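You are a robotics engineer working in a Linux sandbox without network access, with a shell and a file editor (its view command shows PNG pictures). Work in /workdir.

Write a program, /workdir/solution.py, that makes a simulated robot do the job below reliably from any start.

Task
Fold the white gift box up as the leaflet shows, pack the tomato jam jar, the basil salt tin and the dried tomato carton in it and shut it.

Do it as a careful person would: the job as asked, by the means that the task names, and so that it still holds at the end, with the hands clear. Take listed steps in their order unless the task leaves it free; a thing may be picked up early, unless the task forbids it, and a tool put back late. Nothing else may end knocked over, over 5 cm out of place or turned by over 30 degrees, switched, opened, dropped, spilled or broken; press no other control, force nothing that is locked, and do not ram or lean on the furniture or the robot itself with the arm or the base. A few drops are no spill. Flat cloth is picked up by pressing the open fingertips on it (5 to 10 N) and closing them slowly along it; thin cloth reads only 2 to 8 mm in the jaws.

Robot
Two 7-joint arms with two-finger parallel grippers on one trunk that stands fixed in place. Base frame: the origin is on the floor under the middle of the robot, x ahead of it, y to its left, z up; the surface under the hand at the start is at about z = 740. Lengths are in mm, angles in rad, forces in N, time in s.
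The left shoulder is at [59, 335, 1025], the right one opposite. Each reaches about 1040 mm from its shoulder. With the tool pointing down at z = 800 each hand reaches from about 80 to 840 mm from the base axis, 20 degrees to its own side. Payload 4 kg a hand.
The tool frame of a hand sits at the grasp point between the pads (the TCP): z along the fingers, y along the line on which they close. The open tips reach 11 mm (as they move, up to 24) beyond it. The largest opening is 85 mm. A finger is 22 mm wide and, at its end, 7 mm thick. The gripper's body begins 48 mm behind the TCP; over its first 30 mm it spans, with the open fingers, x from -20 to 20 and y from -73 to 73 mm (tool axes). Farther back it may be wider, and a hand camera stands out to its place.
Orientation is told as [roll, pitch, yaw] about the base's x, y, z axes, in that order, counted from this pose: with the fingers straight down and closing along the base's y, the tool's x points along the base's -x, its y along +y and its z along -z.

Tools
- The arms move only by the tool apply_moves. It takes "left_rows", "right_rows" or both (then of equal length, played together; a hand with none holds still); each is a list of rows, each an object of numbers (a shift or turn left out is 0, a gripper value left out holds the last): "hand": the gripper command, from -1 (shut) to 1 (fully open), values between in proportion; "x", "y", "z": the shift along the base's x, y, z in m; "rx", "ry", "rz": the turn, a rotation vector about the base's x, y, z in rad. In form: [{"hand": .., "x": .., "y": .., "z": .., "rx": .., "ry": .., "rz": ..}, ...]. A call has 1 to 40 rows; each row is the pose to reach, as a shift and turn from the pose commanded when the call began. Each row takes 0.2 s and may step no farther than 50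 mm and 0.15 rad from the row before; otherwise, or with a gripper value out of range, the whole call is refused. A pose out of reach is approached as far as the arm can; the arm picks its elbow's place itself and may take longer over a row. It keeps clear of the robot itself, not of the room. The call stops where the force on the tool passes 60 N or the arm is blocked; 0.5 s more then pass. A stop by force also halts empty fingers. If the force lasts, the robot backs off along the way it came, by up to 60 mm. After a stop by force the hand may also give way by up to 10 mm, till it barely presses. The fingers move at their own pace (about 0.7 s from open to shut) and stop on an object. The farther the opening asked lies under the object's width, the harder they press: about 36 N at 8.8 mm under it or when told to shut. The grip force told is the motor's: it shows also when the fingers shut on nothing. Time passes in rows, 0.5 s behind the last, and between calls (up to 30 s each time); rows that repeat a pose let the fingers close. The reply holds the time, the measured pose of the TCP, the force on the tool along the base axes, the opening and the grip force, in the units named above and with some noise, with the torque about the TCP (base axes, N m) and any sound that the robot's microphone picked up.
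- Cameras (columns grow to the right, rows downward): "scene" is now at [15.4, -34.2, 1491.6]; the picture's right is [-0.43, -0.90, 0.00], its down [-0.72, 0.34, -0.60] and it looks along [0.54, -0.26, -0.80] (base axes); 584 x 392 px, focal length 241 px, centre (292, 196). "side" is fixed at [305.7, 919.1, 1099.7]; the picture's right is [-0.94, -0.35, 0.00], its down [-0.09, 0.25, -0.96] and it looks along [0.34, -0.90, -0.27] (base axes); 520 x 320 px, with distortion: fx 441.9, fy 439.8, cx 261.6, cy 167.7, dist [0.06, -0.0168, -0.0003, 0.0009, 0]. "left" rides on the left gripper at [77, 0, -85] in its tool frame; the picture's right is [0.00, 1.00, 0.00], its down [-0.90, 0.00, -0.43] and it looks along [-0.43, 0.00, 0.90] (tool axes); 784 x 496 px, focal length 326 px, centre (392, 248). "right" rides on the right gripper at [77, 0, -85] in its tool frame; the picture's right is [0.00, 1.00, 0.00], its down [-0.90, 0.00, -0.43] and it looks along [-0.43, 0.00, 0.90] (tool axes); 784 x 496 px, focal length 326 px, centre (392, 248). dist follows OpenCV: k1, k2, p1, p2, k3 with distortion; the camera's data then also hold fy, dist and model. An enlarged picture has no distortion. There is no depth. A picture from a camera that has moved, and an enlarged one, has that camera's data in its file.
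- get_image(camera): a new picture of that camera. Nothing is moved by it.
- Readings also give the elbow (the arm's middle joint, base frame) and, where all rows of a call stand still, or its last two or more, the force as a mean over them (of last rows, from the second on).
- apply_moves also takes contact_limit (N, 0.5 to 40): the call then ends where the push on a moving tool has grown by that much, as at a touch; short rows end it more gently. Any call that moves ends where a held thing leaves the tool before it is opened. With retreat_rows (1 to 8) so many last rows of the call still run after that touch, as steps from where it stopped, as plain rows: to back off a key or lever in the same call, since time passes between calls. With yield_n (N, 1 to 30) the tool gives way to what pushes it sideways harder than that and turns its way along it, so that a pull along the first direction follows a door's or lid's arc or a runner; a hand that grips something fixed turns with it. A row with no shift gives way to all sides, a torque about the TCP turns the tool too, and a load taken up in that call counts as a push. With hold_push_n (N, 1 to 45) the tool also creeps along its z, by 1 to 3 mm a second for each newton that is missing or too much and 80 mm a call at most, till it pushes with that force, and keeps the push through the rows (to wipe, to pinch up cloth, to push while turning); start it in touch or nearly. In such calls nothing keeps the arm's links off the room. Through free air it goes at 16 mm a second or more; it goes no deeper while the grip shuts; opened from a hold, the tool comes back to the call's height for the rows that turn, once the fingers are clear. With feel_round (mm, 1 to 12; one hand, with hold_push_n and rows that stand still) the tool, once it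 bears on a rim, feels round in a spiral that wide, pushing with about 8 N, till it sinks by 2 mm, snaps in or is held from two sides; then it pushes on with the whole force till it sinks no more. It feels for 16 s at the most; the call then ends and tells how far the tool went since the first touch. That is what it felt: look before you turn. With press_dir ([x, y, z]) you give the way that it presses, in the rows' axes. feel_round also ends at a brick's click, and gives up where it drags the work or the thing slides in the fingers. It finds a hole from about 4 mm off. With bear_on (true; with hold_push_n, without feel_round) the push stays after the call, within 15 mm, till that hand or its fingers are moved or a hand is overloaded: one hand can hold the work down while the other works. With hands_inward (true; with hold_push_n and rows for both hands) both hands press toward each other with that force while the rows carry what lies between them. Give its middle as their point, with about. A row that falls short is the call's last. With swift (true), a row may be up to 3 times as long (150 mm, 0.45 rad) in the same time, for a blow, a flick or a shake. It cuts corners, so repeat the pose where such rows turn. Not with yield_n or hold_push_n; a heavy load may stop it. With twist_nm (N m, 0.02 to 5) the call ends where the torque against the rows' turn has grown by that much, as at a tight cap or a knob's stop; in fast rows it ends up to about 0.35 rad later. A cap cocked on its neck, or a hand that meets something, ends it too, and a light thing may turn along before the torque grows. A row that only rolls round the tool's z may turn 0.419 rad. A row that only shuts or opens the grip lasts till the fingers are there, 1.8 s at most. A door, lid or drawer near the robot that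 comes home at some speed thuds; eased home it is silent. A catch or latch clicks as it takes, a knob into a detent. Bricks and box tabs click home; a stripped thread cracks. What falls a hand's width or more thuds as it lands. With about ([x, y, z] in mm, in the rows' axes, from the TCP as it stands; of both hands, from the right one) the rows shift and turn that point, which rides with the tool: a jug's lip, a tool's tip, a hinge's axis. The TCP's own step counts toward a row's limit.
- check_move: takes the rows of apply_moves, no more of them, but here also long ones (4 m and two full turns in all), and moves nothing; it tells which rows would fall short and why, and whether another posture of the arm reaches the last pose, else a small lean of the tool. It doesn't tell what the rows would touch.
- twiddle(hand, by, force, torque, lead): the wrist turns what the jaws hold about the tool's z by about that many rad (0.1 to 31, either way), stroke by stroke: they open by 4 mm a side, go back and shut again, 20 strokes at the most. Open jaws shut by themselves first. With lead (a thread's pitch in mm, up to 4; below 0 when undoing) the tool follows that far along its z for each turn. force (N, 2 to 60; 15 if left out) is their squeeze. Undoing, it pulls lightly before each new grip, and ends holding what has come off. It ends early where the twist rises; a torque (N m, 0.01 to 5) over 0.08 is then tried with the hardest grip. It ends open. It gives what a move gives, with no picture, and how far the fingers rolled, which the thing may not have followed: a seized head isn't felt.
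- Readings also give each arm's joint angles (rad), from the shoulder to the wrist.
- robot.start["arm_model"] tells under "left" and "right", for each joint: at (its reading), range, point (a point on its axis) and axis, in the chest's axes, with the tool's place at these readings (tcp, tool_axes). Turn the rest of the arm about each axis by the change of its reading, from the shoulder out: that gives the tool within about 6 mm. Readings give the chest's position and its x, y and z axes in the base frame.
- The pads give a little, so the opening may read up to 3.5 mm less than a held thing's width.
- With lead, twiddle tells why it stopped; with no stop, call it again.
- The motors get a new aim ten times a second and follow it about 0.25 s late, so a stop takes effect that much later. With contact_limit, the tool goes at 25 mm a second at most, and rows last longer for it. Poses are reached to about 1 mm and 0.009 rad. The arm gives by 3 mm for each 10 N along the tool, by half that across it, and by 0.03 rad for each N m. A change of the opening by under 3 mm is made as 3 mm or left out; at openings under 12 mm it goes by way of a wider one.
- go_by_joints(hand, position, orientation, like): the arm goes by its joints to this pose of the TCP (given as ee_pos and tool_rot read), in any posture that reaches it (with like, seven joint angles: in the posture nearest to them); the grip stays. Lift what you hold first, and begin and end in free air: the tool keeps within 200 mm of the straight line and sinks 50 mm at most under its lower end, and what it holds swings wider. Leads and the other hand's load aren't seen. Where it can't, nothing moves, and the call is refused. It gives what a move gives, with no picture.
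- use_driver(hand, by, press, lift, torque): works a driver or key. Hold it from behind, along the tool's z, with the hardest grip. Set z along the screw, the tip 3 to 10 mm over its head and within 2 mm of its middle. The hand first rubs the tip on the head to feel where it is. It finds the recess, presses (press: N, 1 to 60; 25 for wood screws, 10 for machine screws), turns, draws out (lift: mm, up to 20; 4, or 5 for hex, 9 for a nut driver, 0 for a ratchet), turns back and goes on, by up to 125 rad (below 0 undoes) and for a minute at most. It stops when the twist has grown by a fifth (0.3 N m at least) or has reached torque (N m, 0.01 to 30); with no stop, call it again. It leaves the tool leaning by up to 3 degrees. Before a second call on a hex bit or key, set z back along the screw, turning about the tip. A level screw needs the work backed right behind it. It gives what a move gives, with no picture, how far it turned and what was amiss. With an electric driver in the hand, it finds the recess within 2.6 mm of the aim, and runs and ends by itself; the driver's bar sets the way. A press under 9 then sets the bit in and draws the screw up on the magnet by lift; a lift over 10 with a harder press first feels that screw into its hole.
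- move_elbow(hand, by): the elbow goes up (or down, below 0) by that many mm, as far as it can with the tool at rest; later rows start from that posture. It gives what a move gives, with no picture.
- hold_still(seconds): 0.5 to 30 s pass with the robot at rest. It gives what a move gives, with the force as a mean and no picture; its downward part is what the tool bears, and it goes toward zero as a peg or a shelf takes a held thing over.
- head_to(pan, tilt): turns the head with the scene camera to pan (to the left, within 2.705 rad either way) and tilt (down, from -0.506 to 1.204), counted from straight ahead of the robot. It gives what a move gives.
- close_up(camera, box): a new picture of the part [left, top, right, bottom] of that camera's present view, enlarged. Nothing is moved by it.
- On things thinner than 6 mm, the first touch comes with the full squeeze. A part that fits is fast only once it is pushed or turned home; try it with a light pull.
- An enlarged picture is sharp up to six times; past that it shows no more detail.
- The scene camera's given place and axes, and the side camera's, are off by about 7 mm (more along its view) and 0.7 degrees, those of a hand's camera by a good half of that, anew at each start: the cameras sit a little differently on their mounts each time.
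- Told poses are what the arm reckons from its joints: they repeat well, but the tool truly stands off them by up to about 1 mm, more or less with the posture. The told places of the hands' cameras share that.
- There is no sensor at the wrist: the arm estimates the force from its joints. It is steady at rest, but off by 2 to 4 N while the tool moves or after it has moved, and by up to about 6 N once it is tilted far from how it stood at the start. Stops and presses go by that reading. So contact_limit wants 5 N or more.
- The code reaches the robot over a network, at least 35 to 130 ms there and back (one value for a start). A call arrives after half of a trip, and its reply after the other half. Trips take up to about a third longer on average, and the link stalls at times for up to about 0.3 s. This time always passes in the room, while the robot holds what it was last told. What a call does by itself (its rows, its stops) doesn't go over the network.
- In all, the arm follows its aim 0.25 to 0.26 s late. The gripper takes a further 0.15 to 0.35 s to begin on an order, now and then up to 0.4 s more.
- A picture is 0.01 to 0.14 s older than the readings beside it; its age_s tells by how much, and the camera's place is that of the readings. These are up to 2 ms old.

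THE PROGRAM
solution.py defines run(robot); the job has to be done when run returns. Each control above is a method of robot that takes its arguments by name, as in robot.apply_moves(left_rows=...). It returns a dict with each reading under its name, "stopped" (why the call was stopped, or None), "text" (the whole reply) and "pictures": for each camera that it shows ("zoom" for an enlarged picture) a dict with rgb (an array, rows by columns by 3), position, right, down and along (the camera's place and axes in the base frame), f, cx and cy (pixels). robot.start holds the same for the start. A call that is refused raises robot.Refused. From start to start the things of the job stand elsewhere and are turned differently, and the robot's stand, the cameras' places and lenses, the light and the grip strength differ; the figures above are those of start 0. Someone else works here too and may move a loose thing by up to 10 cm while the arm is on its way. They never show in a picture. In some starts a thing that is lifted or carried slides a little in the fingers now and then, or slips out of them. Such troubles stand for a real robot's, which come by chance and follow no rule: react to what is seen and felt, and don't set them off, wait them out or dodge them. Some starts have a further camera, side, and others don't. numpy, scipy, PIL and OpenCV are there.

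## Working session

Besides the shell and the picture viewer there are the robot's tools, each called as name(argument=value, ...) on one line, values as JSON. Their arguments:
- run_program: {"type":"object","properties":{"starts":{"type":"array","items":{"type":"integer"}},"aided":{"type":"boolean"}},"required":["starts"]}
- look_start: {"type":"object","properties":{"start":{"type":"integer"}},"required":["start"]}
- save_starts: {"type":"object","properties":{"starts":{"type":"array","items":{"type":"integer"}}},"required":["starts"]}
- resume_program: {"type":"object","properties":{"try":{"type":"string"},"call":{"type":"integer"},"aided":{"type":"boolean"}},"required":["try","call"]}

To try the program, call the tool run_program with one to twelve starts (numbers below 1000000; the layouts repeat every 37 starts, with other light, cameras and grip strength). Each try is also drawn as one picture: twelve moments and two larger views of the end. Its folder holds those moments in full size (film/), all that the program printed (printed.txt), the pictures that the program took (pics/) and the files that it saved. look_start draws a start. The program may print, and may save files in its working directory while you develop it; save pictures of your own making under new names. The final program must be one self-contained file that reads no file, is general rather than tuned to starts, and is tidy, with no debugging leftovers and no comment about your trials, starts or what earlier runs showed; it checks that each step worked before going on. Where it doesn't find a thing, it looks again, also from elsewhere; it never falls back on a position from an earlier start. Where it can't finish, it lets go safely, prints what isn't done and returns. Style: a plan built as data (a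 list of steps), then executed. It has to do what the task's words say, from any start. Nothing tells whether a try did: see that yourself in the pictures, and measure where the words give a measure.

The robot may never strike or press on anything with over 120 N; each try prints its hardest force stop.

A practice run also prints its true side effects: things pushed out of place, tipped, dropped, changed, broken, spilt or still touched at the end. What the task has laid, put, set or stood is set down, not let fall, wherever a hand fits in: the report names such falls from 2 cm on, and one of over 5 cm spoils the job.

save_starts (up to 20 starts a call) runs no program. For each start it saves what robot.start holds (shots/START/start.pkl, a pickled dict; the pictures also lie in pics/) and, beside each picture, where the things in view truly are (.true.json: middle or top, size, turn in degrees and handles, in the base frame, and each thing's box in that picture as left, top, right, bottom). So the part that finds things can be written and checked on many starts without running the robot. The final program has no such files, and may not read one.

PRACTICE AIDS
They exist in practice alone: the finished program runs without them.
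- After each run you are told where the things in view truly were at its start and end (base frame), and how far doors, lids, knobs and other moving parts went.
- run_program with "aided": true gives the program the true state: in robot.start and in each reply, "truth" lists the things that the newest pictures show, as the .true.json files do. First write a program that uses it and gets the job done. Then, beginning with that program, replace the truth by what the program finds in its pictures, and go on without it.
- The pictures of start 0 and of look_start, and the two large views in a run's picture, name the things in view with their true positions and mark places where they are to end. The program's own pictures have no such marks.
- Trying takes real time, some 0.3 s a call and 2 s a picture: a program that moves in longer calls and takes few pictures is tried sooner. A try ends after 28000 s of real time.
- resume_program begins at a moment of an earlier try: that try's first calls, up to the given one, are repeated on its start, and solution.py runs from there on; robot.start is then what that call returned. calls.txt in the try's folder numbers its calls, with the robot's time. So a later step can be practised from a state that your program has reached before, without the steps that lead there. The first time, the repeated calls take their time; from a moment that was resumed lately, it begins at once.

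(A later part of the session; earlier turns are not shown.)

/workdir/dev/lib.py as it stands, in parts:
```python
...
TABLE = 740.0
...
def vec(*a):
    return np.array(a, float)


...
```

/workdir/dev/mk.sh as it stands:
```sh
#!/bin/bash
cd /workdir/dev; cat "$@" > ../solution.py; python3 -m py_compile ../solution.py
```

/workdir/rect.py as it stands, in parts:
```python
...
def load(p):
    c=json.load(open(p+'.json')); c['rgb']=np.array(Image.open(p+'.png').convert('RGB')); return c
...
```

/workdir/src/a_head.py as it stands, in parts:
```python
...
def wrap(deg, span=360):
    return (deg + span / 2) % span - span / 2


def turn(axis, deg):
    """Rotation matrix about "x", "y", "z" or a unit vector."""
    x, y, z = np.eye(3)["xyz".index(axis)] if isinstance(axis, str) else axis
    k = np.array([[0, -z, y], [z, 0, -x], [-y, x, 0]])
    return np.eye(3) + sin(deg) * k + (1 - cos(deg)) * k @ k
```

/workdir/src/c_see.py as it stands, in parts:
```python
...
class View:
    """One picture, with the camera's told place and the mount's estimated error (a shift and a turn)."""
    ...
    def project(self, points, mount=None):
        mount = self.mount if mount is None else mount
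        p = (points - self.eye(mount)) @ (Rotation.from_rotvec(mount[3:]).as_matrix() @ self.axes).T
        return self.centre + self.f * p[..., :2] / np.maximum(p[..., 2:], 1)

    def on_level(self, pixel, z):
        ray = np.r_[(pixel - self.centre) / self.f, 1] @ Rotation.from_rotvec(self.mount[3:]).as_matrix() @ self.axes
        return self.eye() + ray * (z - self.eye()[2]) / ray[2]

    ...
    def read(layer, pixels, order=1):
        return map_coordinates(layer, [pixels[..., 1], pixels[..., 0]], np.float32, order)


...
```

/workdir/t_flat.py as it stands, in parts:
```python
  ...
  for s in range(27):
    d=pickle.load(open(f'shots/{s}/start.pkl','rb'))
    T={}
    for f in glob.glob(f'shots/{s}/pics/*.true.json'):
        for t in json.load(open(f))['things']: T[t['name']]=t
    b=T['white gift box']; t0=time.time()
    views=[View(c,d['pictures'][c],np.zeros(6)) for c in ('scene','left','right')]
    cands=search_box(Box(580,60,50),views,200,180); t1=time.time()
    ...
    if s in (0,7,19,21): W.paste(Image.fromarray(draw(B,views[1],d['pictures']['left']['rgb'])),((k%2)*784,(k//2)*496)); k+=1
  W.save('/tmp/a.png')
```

```bash
cd /workdir/src; cat > d_goods.py <<'E'


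# ---------------------------------------------------------------- the goods

def drum(radius, low, high):
    return vec(*[(radius * cos(a), radius * sin(a), z) for a in range(0, 360, 15) for z in (low, high)])


@dataclass
class Good:
    """A thing to pack. Its solid is the part that has its colour, given as ranges of tint against the table's wood."""
    name: str
    width: float
    length: float
    height: float
    solid: np.ndarray
    greener: tuple
    bluer: tuple
    spot: tuple


TIN = Good("basil salt tin", 51, 51, 26, drum(25.5, 0, 26), (0.4, 3), (-0.3, 0.6), (-36, -17))
JAR = Good("tomato jam jar", 43, 43, 39, drum(20, 31, 39), (-0.05, 0.2), (-0.5, -0.11), (36, -17))
CARTON = Good("dried tomato carton", 42, 70, 26, vec(*[(x, y, z) for x in (-35, 35) for y in (-21, 21) for z in (0, 26)]),
              (-0.2, 0.2), (-3, -0.42), (0, 46))
GOODS = (TIN, JAR, CARTON)
COMPASS = vec(*[(cos(a), sin(a)) for a in range(0, 360, 10)])


def coloured_patches(good, view):
    """Outlines, in pixels, of the patches that have the good's colour."""
    tint = view.tint - view.wood
    wood = ((np.abs(tint) < (0.08, 0.12)).all(-1) & view.free).astype(np.float32)
    tint = tint - cv2.blur(tint * wood[..., None], (91, 91)) / (cv2.blur(wood, (91, 91))[..., None] + 0.02)
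    low, high = zip(good.greener, good.bluer)
    mask = ((tint > low) & (tint < high)).all(-1) & view.free
    mask = cv2.morphologyEx(mask.astype(np.uint8), cv2.MORPH_OPEN if good is JAR else cv2.MORPH_CLOSE, np.ones((5, 5), np.uint8))
    outlines = cv2.findContours(mask, cv2.RETR_EXTERNAL, cv2.CHAIN_APPROX_NONE)[0]
    return [outline[:, 0].astype(float) for outline in outlines if len(outline) > 20]


def find_good(good, view, floor=TABLE):
    """The best match of the good's silhouette in the picture, as (x, y, yaw), or None."""
    best, least = None, 2.2
    for outline in coloured_patches(good, view):
        middle = view.on_level((outline.min(0) + outline.max(0)) / 2, floor + good.solid[:, 2].mean())
        if not (250 < middle[0] < 1080 and -470 < middle[1] < 450):
            continue
        scale = (middle - view.eye()) @ view.axes[2] / view.f
        extent = (outline @ COMPASS.T).max(0) + 0.5
        if not 0.7 * good.width < (extent[:18] + extent[18:]).mean() * scale < 1.8 * good.length:
            continue

        def misfit(place):
            pixels = view.project(good.solid @ turn("z", place[2]).T + vec(place[0], place[1], floor))
            return ((pixels @ COMPASS.T).max(0) - extent) * scale

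        for yaw in (0, 45, 90, 135) if good.length > good.width else (0,):
            fit = least_squares(misfit, [middle[0], middle[1], yaw], loss="soft_l1", max_nfev=25)
            error = np.sqrt(np.mean(fit.fun ** 2))
            if error < least:
                best, least = fit.x, error
    return best
E
cd /workdir; cat > t_goods.py <<'E'
from t_flat import *
exec(open('/workdir/src/d_goods.py').read().replace("    return best\n","    return best,least\n"))
for s in range(27):
    d=pickle.load(open(f'shots/{s}/start.pkl','rb'))
    T={}
    for f in glob.glob(f'shots/{s}/pics/*.true.json'):
        for t in json.load(open(f))['things']: T[t['name']]=t
    o=f'{s:2d}'
    for c in ('left','right'):
        v=View(c,d['pictures'][c],np.zeros(6))
        for g in GOODS:
            t=T[g.name]; q=v.project(g.solid@turn('z',t['yaw']).T+vec(*t['centre'][:2],740))
            vis=v.read(v.free,q,0).min()>0 and q[:,1].max()<290
            p,e=find_good(g,v)
            if p is None:
                if vis: o+=f' {c[0]}:{g.name[-3:]} MISS'
            else: o+=f" {c[0]}:{g.name[-3:]}{'' if vis else '?'} {p[0]-t['centre'][0]:.0f},{p[1]-t['centre'][1]:.0f}"+(f",{wrap(p[2]-t['yaw'],180):.0f}" if g is CARTON else '')+f' e{e:.1f}'
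    print(o)
E
python3 t_goods.py
```

```text
 0 l:tin MISS r:tin MISS
 1 l:tin MISS l:jar? -3,-0 e1.3
 2 l:jar? 2,-9 e1.6 l:ton -0,-4,-2 e0.9 r:tin MISS r:ton 3,1,-1 e0.9
 3 l:jar 1,-5 e1.8 r:jar -3,-7 e1.9
 4 l:jar 0,9 e2.1 r:tin MISS r:jar 4,-0 e1.1
 5 l:jar -2,2 e1.8 r:tin MISS r:jar 1,-10 e0.8
 6 l:jar? 6,-1 e1.5 l:ton 3,-1,-1 e2.1 r:ton -0,-4,-1 e2.1
 7 l:jar -2,2 e1.8
 8 l:jar? 1,-1 e1.5 l:ton 1,-0,1 e1.6 r:ton -1,1,1 e1.6
 9 l:tin MISS r:tin MISS
10 l:jar -6,-14 e1.5 r:jar 0,-3 e0.8
11 l:tin MISS l:jar? 2,1 e1.5 r:tin MISS
12 l:jar MISS l:ton? 2,-8,-4 e1.4 r:jar -6,-4 e1.6
13 l:jar? -4,0 e1.6 r:jar 2,7 e1.0
14 l:jar? -1,13 e1.6 l:ton MISS r:ton -3,-1,0 e1.3
15 l:jar MISS l:ton -2,-6,0 e0.8 r:jar 2,1 e1.6 r:ton 4,3,1 e1.9
16 r:ton MISS
17 l:jar 1,-1 e1.1 r:jar 8,-6 e0.8
18 l:tin MISS r:tin MISS
19 l:tin MISS r:tin MISS
20 l:jar -2,6 e1.3 r:jar -2,-5 e1.1
21
22 l:jar 3,-8 e1.5 r:jar -1,5 e1.7
23 l:ton? 5,-7,0 e0.9
24 l:ton? 1,-2,-0 e1.2 r:jar MISS
25
26 l:jar -1,-7 e2.1 r:jar 2,1 e1.3
```

```bash
cd /workdir; cat > t_goods2.py <<'E'
from t_flat import *
exec(open('/workdir/src/d_goods.py').read().replace("    return best\n","    return best,least\n"))
W=Image.new('RGB',(1600,800)); k=0
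for s,c,g in ((0,'left',TIN),(0,'right',TIN),(1,'left',TIN),(2,'right',TIN),(4,'right',TIN),(5,'right',TIN),(9,'right',TIN),(11,'right',TIN),(18,'right',TIN),(19,'right',TIN),(12,'left',JAR),(15,'left',JAR),(24,'right',JAR),(3,'right',JAR),(16,'right',CARTON),(6,'right',CARTON)):
    d=pickle.load(open(f'shots/{s}/start.pkl','rb'))
    T={}
    for f in glob.glob(f'shots/{s}/pics/*.true.json'):
        for t in json.load(open(f))['things']: T[t['name']]=t
    v=View(c,d['pictures'][c],np.zeros(6)); q=v.project(vec(*T[g.name]['centre']))
    rgb=d['pictures'][c]['rgb'].copy()
    ch=np.clip((v.tint-v.wood)[...,0 if g is TIN else 1]*(300 if g is TIN else -300)+50,0,255).astype(np.uint8)
    for o in coloured_patches(g,v): rgb[o[:,1].astype(int),o[:,0].astype(int)]=(255,0,255)
    for j,im in enumerate((rgb,ch)): W.paste(Image.fromarray(im).crop((int(q[0])-50,int(q[1])-50,int(q[0])+50,int(q[1])+50)).resize((200,200),Image.NEAREST),((k%8)*200,(k//8)*400+j*200))
    k+=1
W.save('/tmp/a.png')
E
python3 t_goods2.py
```

```text
(no output)
```

View /tmp/a.png

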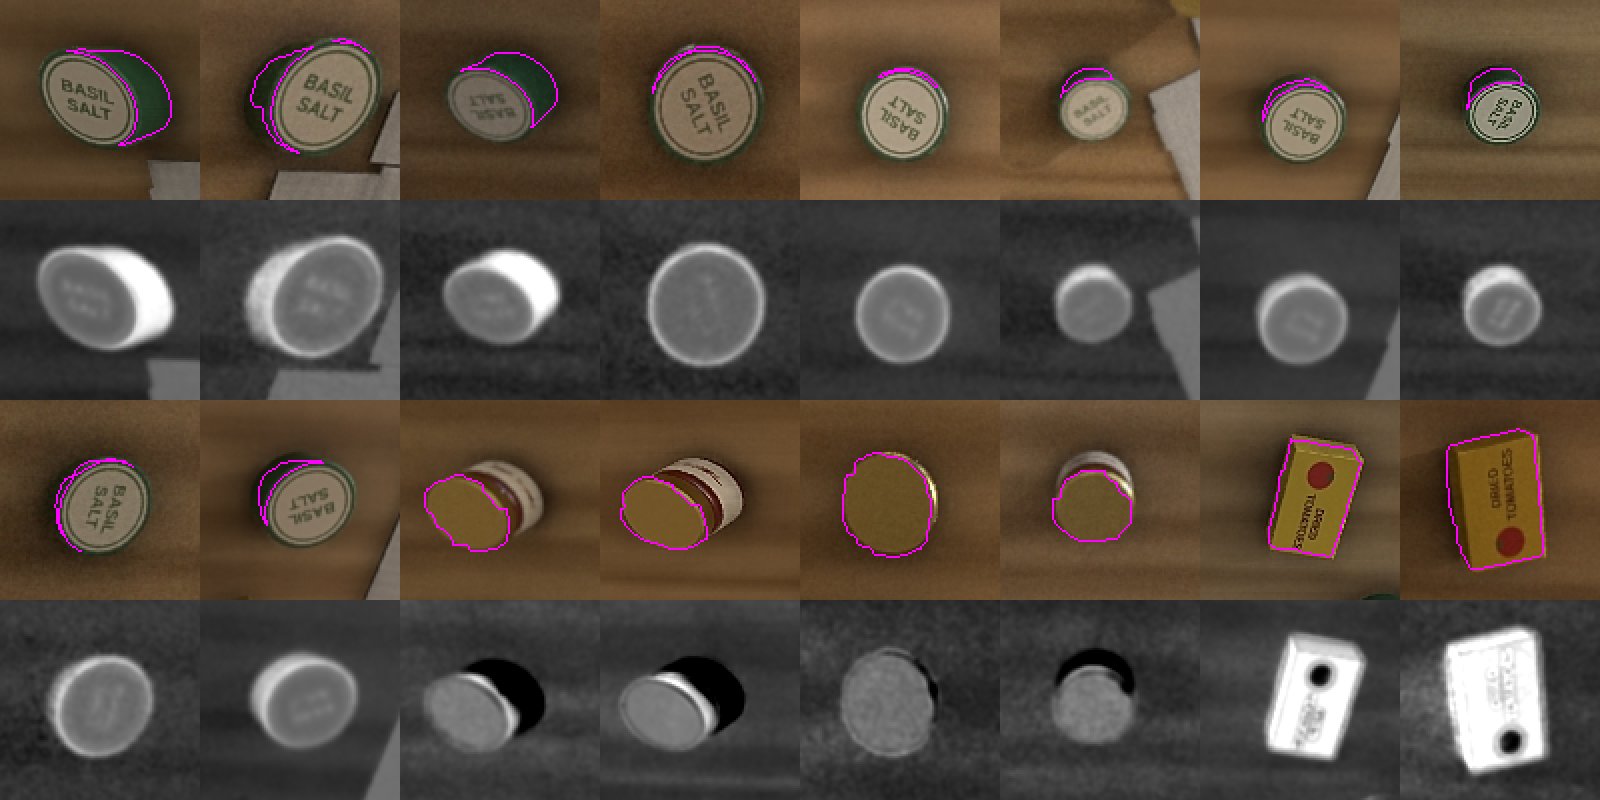

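```bash
cd /workdir/src; cat > d_goods.py <<'E'


# ---------------------------------------------------------------- the goods

def drum(radius, low, high):
    return vec(*[(radius * cos(a), radius * sin(a), z) for a in range(0, 360, 15) for z in (low, high)])


def ramp(values, zero, one):
    return np.clip((values - zero) / (one - zero), 0, 1)


@dataclass(eq=False)
class Good:
    """A thing to pack. Its solid is the part that has its colour, told by how much greener and bluer it is than the table."""
    name: str
    width: float
    length: float
    height: float
    solid: np.ndarray
    colour: object
    spot: tuple


TIN = Good("basil salt tin", 51, 51, 26, drum(25.5, 0, 26),
           lambda green, blue: np.maximum(ramp(green, 0.3, 0.42), ramp(green, 0.08, 0.2) * ramp(blue, 0.26, 0.18)), (-36, -17))
JAR = Good("tomato jam jar", 43, 43, 39, drum(20, 33, 39),
           lambda green, blue: ramp(blue, -0.05, -0.19) * ramp(blue, -0.55, -0.42) * ramp(green, -0.1, -0.03), (36, -17))
CARTON = Good("dried tomato carton", 42, 70, 26, vec(*[(x, y, z) for x in (-35, 35) for y in (-21, 21) for z in (0, 26)]),
              lambda green, blue: ramp(blue, -0.3, -0.5) * ramp(green, -0.3, -0.15), (0, 46))
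GOODS = (TIN, JAR, CARTON)


def colour_layer(good, view):
    tint = view.tint - view.wood
    wood = ((np.abs(tint) < (0.08, 0.12)).all(-1) & view.free).astype(np.float32)
    tint = tint - cv2.blur(tint * wood[..., None], (91, 91)) / (cv2.blur(wood, (91, 91))[..., None] + 0.02)
    return (good.colour(tint[..., 0], tint[..., 1]) * view.free).astype(np.float32)


def slide_silhouette(good, view, layer, place, floor):
    """Shift the good's silhouette over the picture to where its colour fills it and ends at it."""
    middle = vec(place[0], place[1], floor + good.solid[:, 2].mean())
    pixel = view.project(middle)
    corners = view.project(good.solid @ turn("z", place[2]).T + vec(place[0], place[1], floor)) - pixel
    size = np.abs(corners).max()
    half, slack, band = int(1.3 * size) + 3, int(0.6 * size) + 2, 2 * max(2, round(size / 7)) + 1
    solid = np.zeros((2 * half + 1,) * 2, np.uint8)
    cv2.fillConvexPoly(solid, cv2.convexHull(np.round((corners + half) * 16).astype(np.int32)), 1, shift=4)
    disc = cv2.getStructuringElement(cv2.MORPH_ELLIPSE, (band, band))
    rim, around = solid - cv2.erode(solid, disc), cv2.dilate(solid, disc) - solid
    stencil = (0.6 * rim / rim.sum() + 0.4 * solid / solid.sum() - around / around.sum()).astype(np.float32)
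    patch = cv2.getRectSubPix(layer, (2 * (half + slack) + 1,) * 2, tuple(pixel))
    _, score, _, shift = cv2.minMaxLoc(cv2.matchTemplate(patch, stencil, cv2.TM_CCORR))
    return score, vec(*view.on_level(pixel + shift - slack, middle[2])[:2], place[2])


def find_good(good, view, floor=TABLE):
    """Where the picture shows the good standing upright, as (x, y, yaw), or None."""
    layer = colour_layer(good, view)
    count, _, stats, centres = cv2.connectedComponentsWithStats(cv2.erode((layer > 0.5).astype(np.uint8), np.ones((3, 3))))
    best, place = 0.45, None
    for area, centre in zip(stats[1:, cv2.CC_STAT_AREA], centres[1:]):
        x, y, z = seed = view.on_level(centre, floor + good.solid[:, 2].mean())
        scale = (seed - view.eye()) @ view.axes[2] / view.f
        if not (scale > 0.2 and 250 < x < 1080 and -470 < y < 450 and 0.2 < area * scale ** 2 / good.width / good.length < 5):
            continue
        tried = vec(x, y, 0)
        for turns in (range(0, 180, 12), range(-9, 10, 3)) if good.length > good.width else ([0], [0]):
            score, tried = max((slide_silhouette(good, view, layer, tried + vec(0, 0, a), floor) for a in turns), key=lambda r: r[0])
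        if score > best:
            best, place = score, tried
    return place
E
cd /workdir; sed -i 's/"    return best\\n","    return best,least\\n"/"    return place\\n","    return place,best\\n"/; s/e{e:.1f}/e{e:.2f}/; s/for c in (.left.,.right.):/for c in ("scene","left","right"):/; s/and q\[:,1\].max()<290/and q[:,1].max()<290 and c!="scene"/' t_goods.py; time python3 t_goods.py
```

```text
 0 s:jar? 15,4 e0.61 s:ton? 12,4,20 e0.55 l:tin -2,4 e0.67 l:ton? -6,6,2 e0.77 r:tin -2,3 e0.77
 1 s:tin? 1,-1 e0.63 s:jar? 2,-2 e0.55 l:tin -4,2 e0.58 l:jar? -4,-0 e0.54 l:ton? -4,2,1 e0.79 r:tin? 3,-4 e0.49
 2 s:jar? -13,-11 e0.66 s:ton? -7,-10,-3 e0.68 l:tin? -2,-4 e0.57 l:jar? 2,-9 e0.59 l:ton -1,-4,0 e0.87 r:tin MISS r:ton 3,2,0 e0.86
 3 s:tin? -16,-3 e0.68 s:jar? -12,-8 e0.46 s:ton? -16,-8,6 e0.55 l:jar 0,-3 e0.60 r:jar -3,-6 e0.61
 4 s:tin? 11,-2 e0.62 s:jar? 18,-7 e0.53 s:ton? 28,-11,-3 e0.53 l:tin? 3,10 e0.56 l:jar 0,10 e0.56 l:ton? -0,11,-3 e0.61 r:tin MISS r:jar 3,-1 e0.58
 5 s:jar? -4,-0 e0.47 s:ton? -1,5,8 e0.52 l:tin? -4,4 e0.60 l:jar -3,4 e0.54 r:tin MISS r:jar 0,-11 e0.70
 6 s:tin? -1,-7 e0.54 s:jar? 3,-7 e0.66 s:ton? 6,-11,-2 e0.54 l:tin? 4,-1 e0.62 l:jar? 4,1 e0.52 l:ton 2,-1,4 e0.80 r:ton 0,-4,4 e0.78
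 7 s:tin? -10,7 e0.53 s:jar? -9,0 e0.50 s:ton? -6,2,-1 e0.56 l:tin? -4,4 e0.72 l:jar -2,5 e0.54 l:ton? -4,5,-4 e0.77 r:ton? -2,-3,-1 e0.51
 8 s:jar? -27,6 e0.47 s:ton? -19,3,3 e0.61 l:tin? 1,0 e0.69 l:jar? 0,0 e0.66 l:ton 1,0,0 e0.82 r:ton -0,1,3 e0.82
 9 s:tin? -7,3 e0.59 s:jar? -9,-1 e0.52 s:ton? -13,4,2 e0.58 l:tin 2,-5 e0.65 l:ton? 1,-6,-1 e0.79 r:tin 10,0 e0.66
10 s:jar? 4,-0 e0.50 s:ton? -1,3,6 e0.54 l:jar -6,-13 e0.58 l:ton? -5,-13,-3 e0.80 r:jar -0,-3 e0.66
11 s:jar? -7,2 e0.54 s:ton? -6,4,-8 e0.58 l:tin 1,2 e0.61 l:jar? 1,2 e0.53 l:ton? 1,2,4 e0.79 r:tin 3,-1 e0.70
12 s:jar? -3,-2 e0.48 s:ton? -6,2,-8 e0.53 l:jar -0,-7 e0.55 l:ton? 3,-8,-2 e0.82 r:jar -5,-4 e0.61 r:ton? -6,-5,1 e0.49
13 s:tin? -14,10 e0.63 s:jar? -12,7 e0.46 s:ton? -16,4,21 e0.46 l:tin? -3,1 e0.72 l:jar? -4,2 e0.66 r:jar 1,6 e0.76
14 s:tin? -7,11 e0.61 s:jar? -6,8 e0.52 s:ton? -7,6,-1 e0.54 l:tin? -1,12 e0.56 l:jar? -2,14 e0.59 l:ton 3,13,2 e0.75 r:ton -2,-1,2 e0.81
15 s:tin? -9,5 e0.54 s:jar? -7,-3 e0.48 s:ton? -4,0,0 e0.58 l:jar -1,-11 e0.53 l:ton -2,-6,0 e0.86 r:jar 3,0 e0.50 r:ton 3,3,0 e0.82
16 s:tin? -2,-0 e0.66 s:jar? 5,-3 e0.53 s:ton? -7,-0,-7 e0.50 l:ton? 3,-11,-4 e0.72 r:ton -4,6,2 e0.71
17 s:tin? -17,6 e0.54 s:jar? -14,4 e0.56 s:ton? -20,6,0 e0.54 l:tin? 3,-2 e0.67 l:jar 2,1 e0.66 l:ton? 3,-4,6 e0.65 r:jar 7,-6 e0.72
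18 s:jar? -9,-1 e0.63 s:ton? -8,-5,-1 e0.53 l:tin 8,-5 e0.70 r:tin 2,-2 e0.67
19 s:jar? -2,-9 e0.51 s:ton? 1,-5,12 e0.60 l:tin -5,3 e0.57 l:ton? -7,5,3 e0.78 r:tin -1,0 e0.67 r:ton? -3,-2,0 e0.76
20 s:jar? -4,9 e0.54 s:ton? -5,13,-1 e0.57 l:tin? -4,6 e0.58 l:jar -3,7 e0.62 l:ton? -3,8,2 e0.83 r:jar -2,-6 e0.62
21 s:tin? 5,-3 e0.58 s:jar? 6,-4 e0.55 s:ton? 9,-5,2 e0.55 l:ton? 2,-8,-1 e0.58
22 s:tin? 6,-9 e0.59 s:jar? 9,-8 e0.52 s:ton? 9,-9,-3 e0.58 l:tin? 2,-11 e0.71 l:jar 1,-6 e0.66 r:tin? -1,6 e0.50 r:jar -1,5 e0.59
23 s:tin? 8,6 e0.56 s:jar? 8,1 e0.52 s:ton? 7,3,3 e0.62 l:tin? 8,-7 e0.68 l:ton? 4,-8,0 e0.83 r:ton? -9,-5,0 e0.72
24 s:tin? 11,10 e0.46 s:jar? 5,4 e0.61 s:ton? 6,10,-4 e0.63 l:tin? -1,-3 e0.51 l:ton? 1,-1,-1 e0.84 r:jar 3,-5 e0.53
25 s:tin? 15,-13 e0.56 s:jar? 18,-18 e0.48 s:ton? 12,-15,1 e0.54
26 s:tin? 1,14 e0.58 s:jar? -1,9 e0.55 s:ton? 3,11,-8 e0.60 l:jar -2,-5 e0.55 r:jar 2,-1 e0.58
real	0m4.486s
user	0m4.662s
sys	0m0.100s
```

```bash
cd /workdir/src; python3 - <<'E'
s=open('d_goods.py').read()
s=s.replace("np.maximum(ramp(green, 0.3, 0.42), ramp(green, 0.08, 0.2) * ramp(blue, 0.26, 0.18))","0.6 * ramp(green, 0.08, 0.2) + 0.4 * ramp(green, 0.28, 0.38)")
s=s.replace("int(0.6 * size) + 2","int(size) + 2")
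s=s.replace("cv2.erode((layer > 0.5).astype(np.uint8), np.ones((3, 3))))","(cv2.blur(layer, (2, 2)) > 0.8).astype(np.uint8))")
s=s.replace("count, _, stats","_, _, stats").replace("0.2 < area * scale ** 2 / good.width / good.length < 5","80 < area * scale ** 2 < 15000")
open('d_goods.py','w').write(s)
E
cd /workdir; python3 t_goods.py > /tmp/o.txt; grep -c . /tmp/o.txt; grep -o "[slr]:...?* MISS" /tmp/o.txt; grep -o "[slr]:tin?* [-0-9,]* e[0-9.]*" /tmp/o.txt | tr '\n' ';'; echo; for k in jar ton; do grep -o "s:$k" /tmp/o.txt | wc -l; grep -o "[lr]:$k?* [-0-9,]* e[0-9.]*" /tmp/o.txt | tr '\n' ';'; done
```

```text
27
l:tin -2,4 e0.63;r:tin -2,4 e0.56;s:tin? -0,0 e0.51;l:tin -4,3 e0.65;s:tin? -12,-6 e0.45;l:tin? -2,-5 e0.54;r:tin 1,2 e0.62;s:tin? -16,-2 e0.51;s:tin? 12,-2 e0.54;l:tin? 3,9 e0.56;r:tin 6,0 e0.61;l:tin? -4,4 e0.60;r:tin 1,-6 e0.48;s:tin? 3,-5 e0.52;l:tin? 3,-1 e0.59;s:tin? -8,4 e0.46;l:tin? -4,3 e0.64;s:tin? -25,6 e0.46;l:tin? 1,-0 e0.61;s:tin? -6,5 e0.49;l:tin 2,-5 e0.65;r:tin 10,0 e0.53;l:tin 2,1 e0.64;r:tin 2,-0 e0.58;s:tin? -11,7 e0.49;l:tin? -3,2 e0.65;s:tin? -9,12 e0.50;l:tin? 0,12 e0.51;s:tin? -6,3 e0.49;s:tin? 1,1 e0.53;s:tin? -18,5 e0.46;l:tin? 2,-1 e0.68;s:tin? -3,-3 e0.48;l:tin 8,-6 e0.69;r:tin 2,-2 e0.57;l:tin -5,4 e0.58;r:tin -0,0 e0.50;s:tin? -9,12 e0.46;l:tin? -4,6 e0.58;s:tin? 2,-1 e0.46;s:tin? 8,-8 e0.47;l:tin? 2,-10 e0.65;r:tin? -1,6 e0.47;s:tin? 12,7 e0.48;l:tin? 8,-8 e0.66;l:tin? 0,-2 e0.50;
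27
l:jar? -4,1 e0.54;l:jar? 1,-9 e0.58;l:jar 0,-3 e0.60;r:jar -3,-6 e0.60;l:jar -1,10 e0.56;r:jar 3,-2 e0.58;l:jar -4,4 e0.55;r:jar 1,-11 e0.71;l:jar? 6,0 e0.53;l:jar -2,5 e0.54;l:jar? 1,1 e0.66;l:jar -7,-13 e0.59;r:jar 0,-3 e0.67;l:jar? 1,1 e0.53;l:jar -1,-7 e0.55;r:jar -6,-4 e0.62;l:jar? -4,2 e0.66;r:jar 2,6 e0.76;l:jar? -1,14 e0.57;l:jar -0,-10 e0.52;r:jar 2,1 e0.49;l:jar 1,0 e0.66;r:jar 8,-6 e0.72;l:jar -3,7 e0.60;r:jar -2,-5 e0.62;l:jar 2,-6 e0.64;r:jar -1,4 e0.58;r:jar 3,-5 e0.54;l:jar -1,-5 e0.55;r:jar 2,-0 e0.58;25
l:ton? -7,6,-1 e0.77;l:ton? -4,2,1 e0.79;l:ton -1,-4,0 e0.86;r:ton 3,1,0 e0.86;l:ton? 1,10,3 e0.61;l:ton 2,-1,4 e0.80;r:ton 0,-4,1 e0.78;l:ton? -4,4,-4 e0.77;r:ton? -1,-4,-1 e0.51;l:ton -0,1,0 e0.81;r:ton -0,1,3 e0.82;l:ton? 3,-7,-1 e0.79;l:ton? -5,-13,-3 e0.80;l:ton? 2,3,4 e0.79;l:ton? 3,-8,-2 e0.83;r:ton? -5,-4,1 e0.50;l:ton 3,13,2 e0.75;r:ton -3,-2,2 e0.80;l:ton -2,-7,3 e0.86;r:ton 3,2,0 e0.82;l:ton? 2,-11,-4 e0.72;r:ton -3,6,2 e0.71;l:ton? 2,-3,6 e0.65;l:ton? -6,4,3 e0.79;r:ton? -1,-2,0 e0.75;l:ton? -3,8,2 e0.83;l:ton? 3,-8,-1 e0.57;l:ton? 5,-7,0 e0.84;r:ton? -10,-4,0 e0.72;l:ton? 1,-1,-1 e0.85;
```

```bash
cd /workdir; sed -i 's/best, place = 0.45, None/best, place = 0.42, None/' src/d_goods.py; cut -c1-230 runs/033_start4/printed.txt; cut -c1-210 runs/034_start4/printed.txt;  cut -c1-200 runs/047_start4/printed.txt
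```

```text
[down] t=124.7 Ltip=[-0.6,-201.6,0.6] e=6.8 f=[1,2,9] Rtip=[1.3,35.1,7.5] e=14.6 f=[-5,5,23] box=[495.0,180.0,741.0],82.0,0 LS=78 RS=82 LFE=92 RFE=89 LBE=-24 RBE=-36
[pre] t=126.6 Ltip=[0.7,-188.8,0.7] e=11.2 f=[-1,-14,1] box=[490.0,183.0,741.0],81.0,0 
[arc] t=131.2 Ltip=[0.0,-147.4,34.9] e=1.7 f=[0,-4,1] box=[488.0,184.0,741.0],81.0,0 FW=9 WT=19 IW=56
[off] t=134.0 Ltip=[0.5,-198.6,10.7] e=1.0 f=[-2,-2,2] box=[489.0,184.0,741.0],81.0,0 FW=0 WT=6 IW=26
[push] t=137.1 Ltip=[-0.4,-141.1,23.3] e=3.0 f=[0,-5,0] box=[489.0,184.0,741.0],81.0,0 FW=9 WT=20 IW=62
[up] t=140.9 Ltip=[-2.9,-90.3,56.1] e=9.9 f=[-4,-2,13] box=[489.0,184.0,741.0],81.0,0 FW=79 WT=24 IW=59
[ridge] t=142.1 Ltip=[-3.0,-86.6,56.2] e=16.0 f=[-2,-1,21] box=[489.0,184.0,741.0],81.0,0 FW=82 IW=55
[above] t=145.3 Ltip=[-3.0,-86.8,56.1] e=16.0 f=[-2,-1,22] Rtip=[-0.4,-33.6,68.9] e=0.8 f=[1,2,1] box=[489.0,184.0,742.0],81.0,0 
[0] t=147.1 Ltip=[-2.7,-88.8,55.6] e=16.0 f=[-3,-5,20] Rtip=[-0.1,-33.7,54.3] e=8.3 f=[-4,9,14] box=[489.0,184.0,741.0],81.0,0 FW=79 WT=29 IW=68
[20] t=148.2 Ltip=[-2.8,-88.1,55.0] e=15.2 f=[-2,-5,20] Rtip=[0.3,-34.3,40.2] e=6.0 f=[-1,7,8] box=[489.0,184.0,742.0],81.0,0 LS=86 RS=85 LFE=89 RFE=88 WT=37 IW=78
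[40] t=149.4 Ltip=[-2.7,-86.5,55.3] e=15.0 f=[-3,-3,23] Rtip=[1.8,-38.3,29.8] e=6.5 f=[1,8,7] box=[489.0,184.0,743.0],81.0,1 LS=88 RS=88 FW=82 WT=34 IW=95 BW=-1
[60] t=150.6 Ltip=[-2.6,-87.1,55.3] e=15.2 f=[-3,-3,21] Rtip=[1.7,-46.4,21.4] e=6.0 f=[0,8,4] box=[490.0,184.0,749.0],81.0,6 LS=89 RS=89 RFE=89 FW=87 WT=30 IW=114
[80] t=151.8 Ltip=[-2.5,-86.9,55.1] e=15.0 f=[-2,-3,22] Rtip=[0.8,-57.9,16.2] e=4.2 f=[2,5,2] box=[490.0,184.0,755.0],81.0,9 FW=90 WT=36 IW=126
[-76] t=153.0 Ltip=[-2.5,-86.9,54.9] e=14.8 f=[-2,-3,21] Rtip=[0.8,-61.2,14.5] e=5.1 f=[1,6,3] box=[491.0,184.0,756.0],81.0,10 WT=40 IW=127
[-81] t=154.1 Ltip=[-2.4,-86.9,54.8] e=14.7 f=[-2,-3,21] Rtip=[0.9,-62.9,13.4] e=8.3 f=[1,9,2] box=[491.0,184.0,757.0],81.0,11 WT=45 IW=126
[-86] t=155.3 Ltip=[-2.3,-86.8,54.3] e=14.2 f=[-2,-4,20] Rtip=[1.2,-66.5,13.2] e=9.7 f=[1,11,1] box=[491.0,184.0,757.0],81.0,11 WT=54 IW=123
[press] t=157.1 Ltip=[-2.2,-86.0,52.1] e=23.6 f=[-3,-4,33] Rtip=[1.0,-68.2,12.9] e=8.1 f=[2,9,1] box=[492.0,184.0,758.0],81.0,12 WT=80 IW=100 heard: click, click
[A off] t=159.9 Ltip=[-2.3,-84.9,52.0] e=23.2 f=[-2,-2,33] Rtip=[-0.5,0.4,85.5] e=1.1 f=[1,1,0] box=[491.0,184.0,756.0],81.0,10 IW=99
[B off] t=162.5 Ltip=[-0.3,-94.6,105.6] e=0.7 f=[-1,1,-1] Rtip=[-0.4,-0.1,85.0] e=0.4 f=[1,1,0] box=[490.0,185.0,742.0],81.0,0 BW=-0
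pinch 9.6
[600. 169. 740.] 90.0
[ear over] t=196.1 Ltip=[69.4,41.4,20.0] e=0.5 f=[-1,-2,0] Rtip=[1.0,-21.4,6.2] e=10.4 f=[-3,4,13] box=[601.0,170.0,741.0],90.0,0 LS=90 RS=90 LFE=90 RFE=90 LBE=-24 RBE=172 FW=90 WT=78 IW=100
[ear rest] t=199.3 Ltip=[61.0,110.5,20.9] e=1.0 f=[-2,-1,0] box=[601.0,170.0,741.0],90.0,0 RBE=91
[ear over] t=211.1 Ltip=[-0.0,-21.5,6.1] e=10.2 f=[3,4,17] Rtip=[-68.5,42.0,20.5] e=1.5 f=[3,3,1] box=[601.0,170.0,741.0],90.0,0 LBE=172
[ear rest] t=214.2 Rtip=[-61.4,111.6,19.9] e=0.7 f=[0,1,0] box=[601.0,170.0,741.0],90.0,0 LBE=92
felt 80.1 [ 2. 25. 12.]
[lifted] t=226.9 Ltip=[118.6,214.8,26.2] e=14.4 f=[27,-1,17] Rtip=[6.5,213.0,5.9] e=18.1 f=[-11,5,30] box=[603.0,169.0,742.0],91.0,0 RW=39
[over] t=230.9 Ltip=[64.4,213.7,4.9] e=11.6 f=[12,2,25] Rtip=[6.7,212.9,6.2] e=18.2 f=[-14,6,30] box=[603.0,169.0,742.0],91.0,0 RW=172
[rest] t=233.9 Ltip=[110.7,215.0,31.8] e=0.6 f=[0,-1,1] box=[603.0,169.0,742.0],91.0,0 RW=92
felt 81.7 [ -2. -21.  15.]
[lifted] t=245.8 Ltip=[-6.4,214.5,5.7] e=17.8 f=[6,4,46] Rtip=[-125.5,214.0,20.2] e=18.8 f=[-26,2,8] box=[603.0,171.0,742.0],91.0,0 LW=29
[over] t=249.8 Ltip=[-6.0,214.4,6.0] e=18.0 f=[7,4,45] Rtip=[-65.7,214.5,5.3] e=11.8 f=[-14,5,25] box=[603.0,171.0,742.0],91.0,0 LW=172
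[rest] t=252.8 Rtip=[-112.4,215.2,31.2] e=0.2 f=[0,1,1] box=[603.0,171.0,742.0],91.0,0 LW=93
felt 278.1 [-15.  -1.   9.]
[lifted] t=276.9 Ltip=[1.6,186.6,5.7] e=18.1 f=[4,3,42] Rtip=[1.5,316.2,22.8] e=14.3 f=[-2,18,6] box=[614.0,167.0,742.0],91.0,0 FL=33
[over] t=280.9 Ltip=[1.6,186.1,5.7] e=18.1 f=[4,2,41] Rtip=[1.5,258.9,5.2] e=11.2 f=[-5,5,22] box=[615.0,166.0,742.0],91.0,0 FL=172
[rest] t=283.9 Rtip=[1.3,307.8,31.0] e=0.5 f=[0,0,1] box=[615.0,166.0,742.0],91.0,0 FL=93
[end] t=293.5 Ltip=[200.7,1.3,119.3] e=1.2 f=[0,0,0] Rtip=[-198.9,0.0,120.0] e=1.0 f=[1,2,1] box=[614.0,166.0,742.0],91.0,0 
[lid54] t=352.1 Ltip=[-0.2,-79.8,51.3] e=11.5 f=[0,0,18] Rtip=[-0.4,59.5,71.5] e=1.4 f=[1,1,5] box=[519.0,169.0,741.0],90.0,0 LS=89 LBE=92 RBE=91 FW=90 WT=77 IW=102 BW=91 LID=53 FL=51 LW=93 RW=92
[away] t=354.1 Ltip=[0.4,-126.2,78.4] e=0.5 f=[0,1,1] Rtip=[-0.5,59.0,70.9] e=1.0 f=[1,0,5] box=[519.0,169.0,741.0],90.0,0 LID=54
[lid66] t=355.4 Ltip=[0.2,-126.2,78.4] e=0.4 f=[0,1,1] Rtip=[-0.9,55.6,64.9] e=1.4 f=[1,1,5] box=[520.0,169.0,741.0],90.0,0 LID=64
[flap-94] t=357.2 Ltip=[-0.1,-105.0,77.6] e=0.2 f=[-1,-1,2] Rtip=[-0.9,55.5,64.7] e=1.2 f=[1,1,4] box=[520.0,169.0,741.0],90.0,0 
[flap-87] t=358.6 Ltip=[0.0,-98.4,66.3] e=0.6 f=[0,0,2] Rtip=[-0.9,55.9,64.7] e=1.2 f=[1,1,5] box=[520.0,169.0,741.0],90.0,0 FL=66
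[flap-78] t=360.0 Ltip=[0.3,-89.2,58.4] e=0.4 f=[-1,-1,1] Rtip=[-0.5,56.6,64.7] e=1.4 f=[1,2,5] box=[520.0,169.0,741.0],90.0,0 BW=89 LID=66 FL=82
[flap-69] t=361.2 Ltip=[0.3,-79.6,54.4] e=0.4 f=[0,-3,0] Rtip=[-0.4,57.0,64.8] e=1.7 f=[1,3,5] box=[520.0,169.0,741.0],90.0,0 FL=96
[horn] t=362.5 Ltip=[0.2,-80.4,51.6] e=11.3 f=[1,1,17] Rtip=[-0.5,56.7,64.4] e=1.3 f=[2,3,3] box=[520.0,169.0,742.0],90.0,0 LID=67
[slid] t=364.7 Ltip=[0.2,-81.2,51.4] e=11.2 f=[2,0,18] Rtip=[0.1,-7.7,92.5] e=1.4 f=[1,4,3] box=[521.0,169.0,742.0],90.0,0 RS=90 BW=91 LID=65 FL=98
[lid76] t=366.3 Ltip=[0.1,-81.1,51.4] e=11.2 f=[2,-1,18] Rtip=[-1.3,-18.7,77.0] e=1.9 f=[1,2,3] box=[521.0,169.0,741.0],90.0,0 LID=75 FL=105
[lid81] t=367.4 Ltip=[0.1,-81.1,51.4] e=11.2 f=[2,-1,18] Rtip=[-1.0,-20.2,70.2] e=2.7 f=[-1,3,6] box=[521.0,169.0,741.0],90.0,0 LID=79 FL=107
[out] t=370.0 Ltip=[-0.0,-115.5,59.9] e=0.6 f=[-1,0,0] Rtip=[-0.0,-20.2,67.8] e=0.6 f=[1,1,2] box=[523.0,170.0,741.0],90.0,0 BW=87 LID=84 FL=92
[home] t=372.2 Rtip=[-0.6,-29.4,50.4] e=0.5 f=[1,2,2] box=[528.0,169.0,741.0],90.0,0 LBE=89 LID=94 FL=86
[off] t=377.2 Rtip=[-0.6,170.6,223.7] e=0.6 f=[1,0,1] box=[528.0,169.0,741.0],90.0,0 RBE=89
[later] t=407.9 Rtip=[-0.6,170.6,223.6] e=0.7 f=[1,0,1] box=[528.0,169.0,741.0],90.0,0 
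```

```bash
cd /workdir; cut -c1-200 runs/024_start4/printed.txt | head -30; cut -c1-200 runs/014_start4/printed.txt | head -12; cut -c1-200 runs/046_start4/printed.txt | head -14; tail -12 runs/046_start4/solution.py
```

```text
felt 85.5 [ -8. -22.  15.]
[lifted] t=65.9 Ltip=[3.3,-2.4,6.7] e=21.1 f=[8,7,45] Rtip=[-132.1,-1.9,28.1] e=18.1 f=[-26,5,11] box=[494.0,179.0,741.0],82.0,0 LS=33 RS=82 RFE=-36 RBE=-36
[over] t=70.0 Ltip=[3.4,-2.5,6.7] e=21.2 f=[8,7,45] Rtip=[-68.1,0.7,15.7] e=14.6 f=[-13,8,26] box=[494.0,179.0,741.0],82.0,0 LS=151 RS=82 LFE=-40 RFE=-36 LBE=-40 RBE=-36
[rest] t=73.8 Rtip=[-120.7,0.6,37.3] e=0.9 f=[-1,1,1] box=[495.0,179.0,741.0],82.0,0 LS=79 RS=82 LFE=-24 RFE=-36 LBE=-24 RBE=-36
[ear over] t=86.7 Ltip=[69.4,-41.6,20.3] e=0.5 f=[-1,-1,1] Rtip=[-18.3,19.3,7.4] e=16.3 f=[-6,4,25] box=[495.0,180.0,741.0],82.0,0 LS=79 RS=82 LFE=-24 RFE=169 LBE=-24 RBE=-36
[ear rest] t=89.9 Ltip=[61.4,-110.7,20.0] e=0.2 f=[-1,1,1] box=[495.0,180.0,741.0],82.0,0 LS=79 RS=82 LFE=-24 RFE=89 LBE=-24 RBE=-36
[ear over] t=102.8 Ltip=[20.5,19.0,6.7] e=15.7 f=[2,6,35] Rtip=[-70.2,-41.0,18.7] e=1.5 f=[1,0,1] box=[495.0,179.0,741.0],82.0,0 LS=78 RS=82 LFE=169 RFE=89 LBE=-24 RBE=-36
[ear rest] t=105.9 Rtip=[-61.7,-110.3,18.9] e=1.3 f=[0,1,1] box=[495.0,179.0,741.0],82.0,0 LS=78 RS=82 LFE=92 RFE=89 LBE=-24 RBE=-36
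[at] t=110.6 Ltip=[0.1,-227.1,8.2] e=0.5 f=[-1,-2,0] Rtip=[-0.3,34.9,11.4] e=0.7 f=[1,1,0] box=[495.0,179.0,742.0],82.0,0 LS=78 RS=82 LFE=92 RFE=89 LBE=-24 RBE=-36
felt 73.4 [ 5. -0.  1.]
slipped
felt 64.0 [2. 1. 2.]
slipped
felt 53.6 [ 3. -0.  2.]
slipped
felt 44.0 [ 3. -1.  2.]
slipped
Traceback (most recent call last):
  File "solution.py", line 277, in run
    roll_front(g, F, 1)
    ~~~~~~~~~~^^^^^^^^^
  File "solution.py", line 263, in roll_front
    lift_edge(g, h, L, 81.5, 99.8, 44, 11); show(g, "lifted", F)
    ~~~~~~~~~^^^^^^^^^^^^^^^^^^^^^^^^^^^^^
  File "solution.py", line 224, in lift_edge
    raise Stuck("edge")
[press] t=24.4 Ltip=[101.9,23.8,4.0] e=5.0 f=[-2,3,9] Rtip=[-102.9,-23.6,3.9] e=4.9 f=[-2,2,9] box=[598.0,168.0,741.0],64.0,0 
[dragged] t=30.0 Ltip=[103.1,19.1,3.9] e=6.3 f=[1,-6,8] Rtip=[-102.2,-26.4,4.1] e=5.8 f=[-1,-3,7] box=[493.0,175.0,741.0],82.0,0 
[490. 174. 740.] 81.93453086196531
[lifted] t=44.3 Ltip=[113.8,0.4,37.9] e=0.6 f=[0,0,-1] Rtip=[0.9,-0.9,7.0] e=19.1 f=[-8,6,26] box=[492.0,176.0,741.0],82.0,0 RS=4
[rest] t=46.8 Ltip=[152.0,1.1,8.4] e=1.6 f=[0,0,0] box=[492.0,176.0,741.0],82.0,0 RS=4
[over] t=52.6 Ltip=[66.0,0.8,9.8] e=1.1 f=[0,0,0] Rtip=[1.5,-1.6,7.0] e=19.1 f=[-7,6,26] box=[492.0,176.0,741.0],82.0,0 RS=4
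[rest] t=55.4 Ltip=[119.8,0.8,36.2] e=1.6 f=[-2,0,0] box=[492.0,176.0,741.0],82.0,0 RS=4
[lifted] t=67.3 Ltip=[-0.7,-0.2,6.8] e=18.9 f=[1,8,39] Rtip=[-115.0,0.8,37.9] e=1.4 f=[-1,1,0] box=[492.0,176.0,741.0],82.0,0 RS=4
[rest] t=70.6 Rtip=[-153.2,0.5,8.8] e=1.0 f=[1,2,1] box=[492.0,176.0,741.0],82.0,0 RS=4
[over] t=76.4 Ltip=[-0.7,-0.4,6.8] e=18.9 f=[1,8,39] Rtip=[-67.0,0.2,9.8] e=0.4 f=[0,0,1] box=[492.0,175.0,741.0],82.0,0 RS=4
[rest] t=79.4 Rtip=[-121.5,0.4,36.6] e=0.9 f=[1,1,1] box=[492.0,175.0,741.0],82.0,0 RS=4
[ear over] t=90.7 Ltip=[63.8,-40.9,12.4] e=1.5 f=[-1,0,0] Rtip=[-44.2,19.8,7.0] e=16.1 f=[-7,4,25] box=[493.0,177.0,741.0],82.0,0 RS=4
felt 282.2 [-18.  -3.  12.]
[lifted] t=276.1 Ltip=[-0.7,179.2,5.6] e=18.5 f=[2,0,39] Rtip=[1.1,322.5,22.4] e=15.9 f=[-3,19,5] box=[608.0,170.0,742.0],91.0,0 LS=90 RS=90 LBE=92 RBE=91 WT=78 IW=101 FL=31 LW=93 RW=92
[over] t=278.7 Ltip=[-0.8,179.0,5.6] e=18.6 f=[3,0,39] Rtip=[1.2,284.7,41.0] e=10.5 f=[-4,4,18] box=[608.0,170.0,742.0],91.0,0 FL=96
[more3] t=279.7 Ltip=[-0.8,179.0,5.6] e=18.6 f=[3,0,39] Rtip=[1.5,282.7,40.9] e=10.9 f=[-4,3,18] box=[608.0,170.0,742.0],91.0,0 FL=99
[rest] t=282.1 Rtip=[0.4,325.4,31.9] e=0.4 f=[0,0,0] box=[608.0,170.0,742.0],91.0,0 FL=51
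[pinch] t=290.8 Ltip=[-5.0,4.5,6.1] e=12.1 f=[3,7,22] Rtip=[-80.4,215.0,13.6] e=0.6 f=[4,-1,2] box=[607.0,170.0,741.0],91.0,0 FW=90
3.1
[swing] t=296.4 Ltip=[-5.0,3.6,6.1] e=12.2 f=[3,5,22] Rtip=[-79.8,201.5,59.6] e=1.7 f=[2,-1,0] box=[608.0,170.0,741.0],91.0,0 BW=22 LID=-2
[back up] t=310.9 Ltip=[-5.2,3.4,6.1] e=12.2 f=[3,4,21] Rtip=[0.2,65.2,166.1] e=0.8 f=[2,2,1] box=[608.0,169.0,741.0],91.0,0 BW=91 LID=12
[off] t=314.9 Ltip=[-5.2,3.3,6.0] e=12.2 f=[2,4,21] Rtip=[3.9,300.8,106.9] e=0.6 f=[2,0,0] box=[608.0,169.0,741.0],91.0,0 BW=36 LID=0
pinch 9.6
[held] t=342.9 Ltip=[-0.0,-79.5,51.4] e=11.5 f=[0,-1,17] Rtip=[3.9,300.2,96.7] e=1.0 f=[2,0,2] box=[519.0,169.0,741.0],90.0,0 WT=77 IW=102
[push90] t=348.5 Ltip=[-0.1,-79.8,51.4] e=11.6 f=[0,0,18] Rtip=[0.3,76.1,166.8] e=1.0 f=[2,2,1] box=[519.0,169.0,742.0],90.0,0 BW=90 LID=7
[lid55] t=352.7 Ltip=[-0.1,-79.7,51.3] e=11.4 f=[0,0,17] Rtip=[2.3,66.3,60.8] e=8.7 f=[2,1,15] box=[519.0,169.0,741.0],90.0,0 LID=58
    go(g, h, [Q(90, 125, 4, 0)], step=4, wait=2); show(g, f"home", F, hands=[h])
    go(g, h, [Q(90, 125, -10, 0), Q(90, 50, -120, 20)], step=12, wait=3); show(g, "off", F, "scene", hands=[h])
    g.call("hold_still", seconds=30); show(g, "later", F, "scene", hands=[h])

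def run(robot):
    g, F = begin(robot)
    travel(g, left=F.tip(120, 60, 110, 180), right=F.tip(-120, 300, 110, 0))
    fold_flap(g, F, 108); F = true_frame(g.last)
    raise_back(g, F); F = true_frame(g.last)
    travel(g, height=200, right=F.tip(-250, 200, 200, 0))
    shift_tray(g, F, Frame(520, 170, 90)); g.call("get_image", camera="scene"); F = true_frame(g.last)
    shut_lid(g, F)
```

```bash
cd /workdir/src; python3 - <<'E'
s=open('i_plan.py').read()
s=s.replace('    Step("see how the packed box stands", lambda job: None, lambda job: True),\n','')
s=s.replace("good in job.packed, tries=4)","good in job.packed, {}, 4)")
open('i_plan.py','w').write(s)
E
./mk.sh dbg
```

```text
(no output)
```

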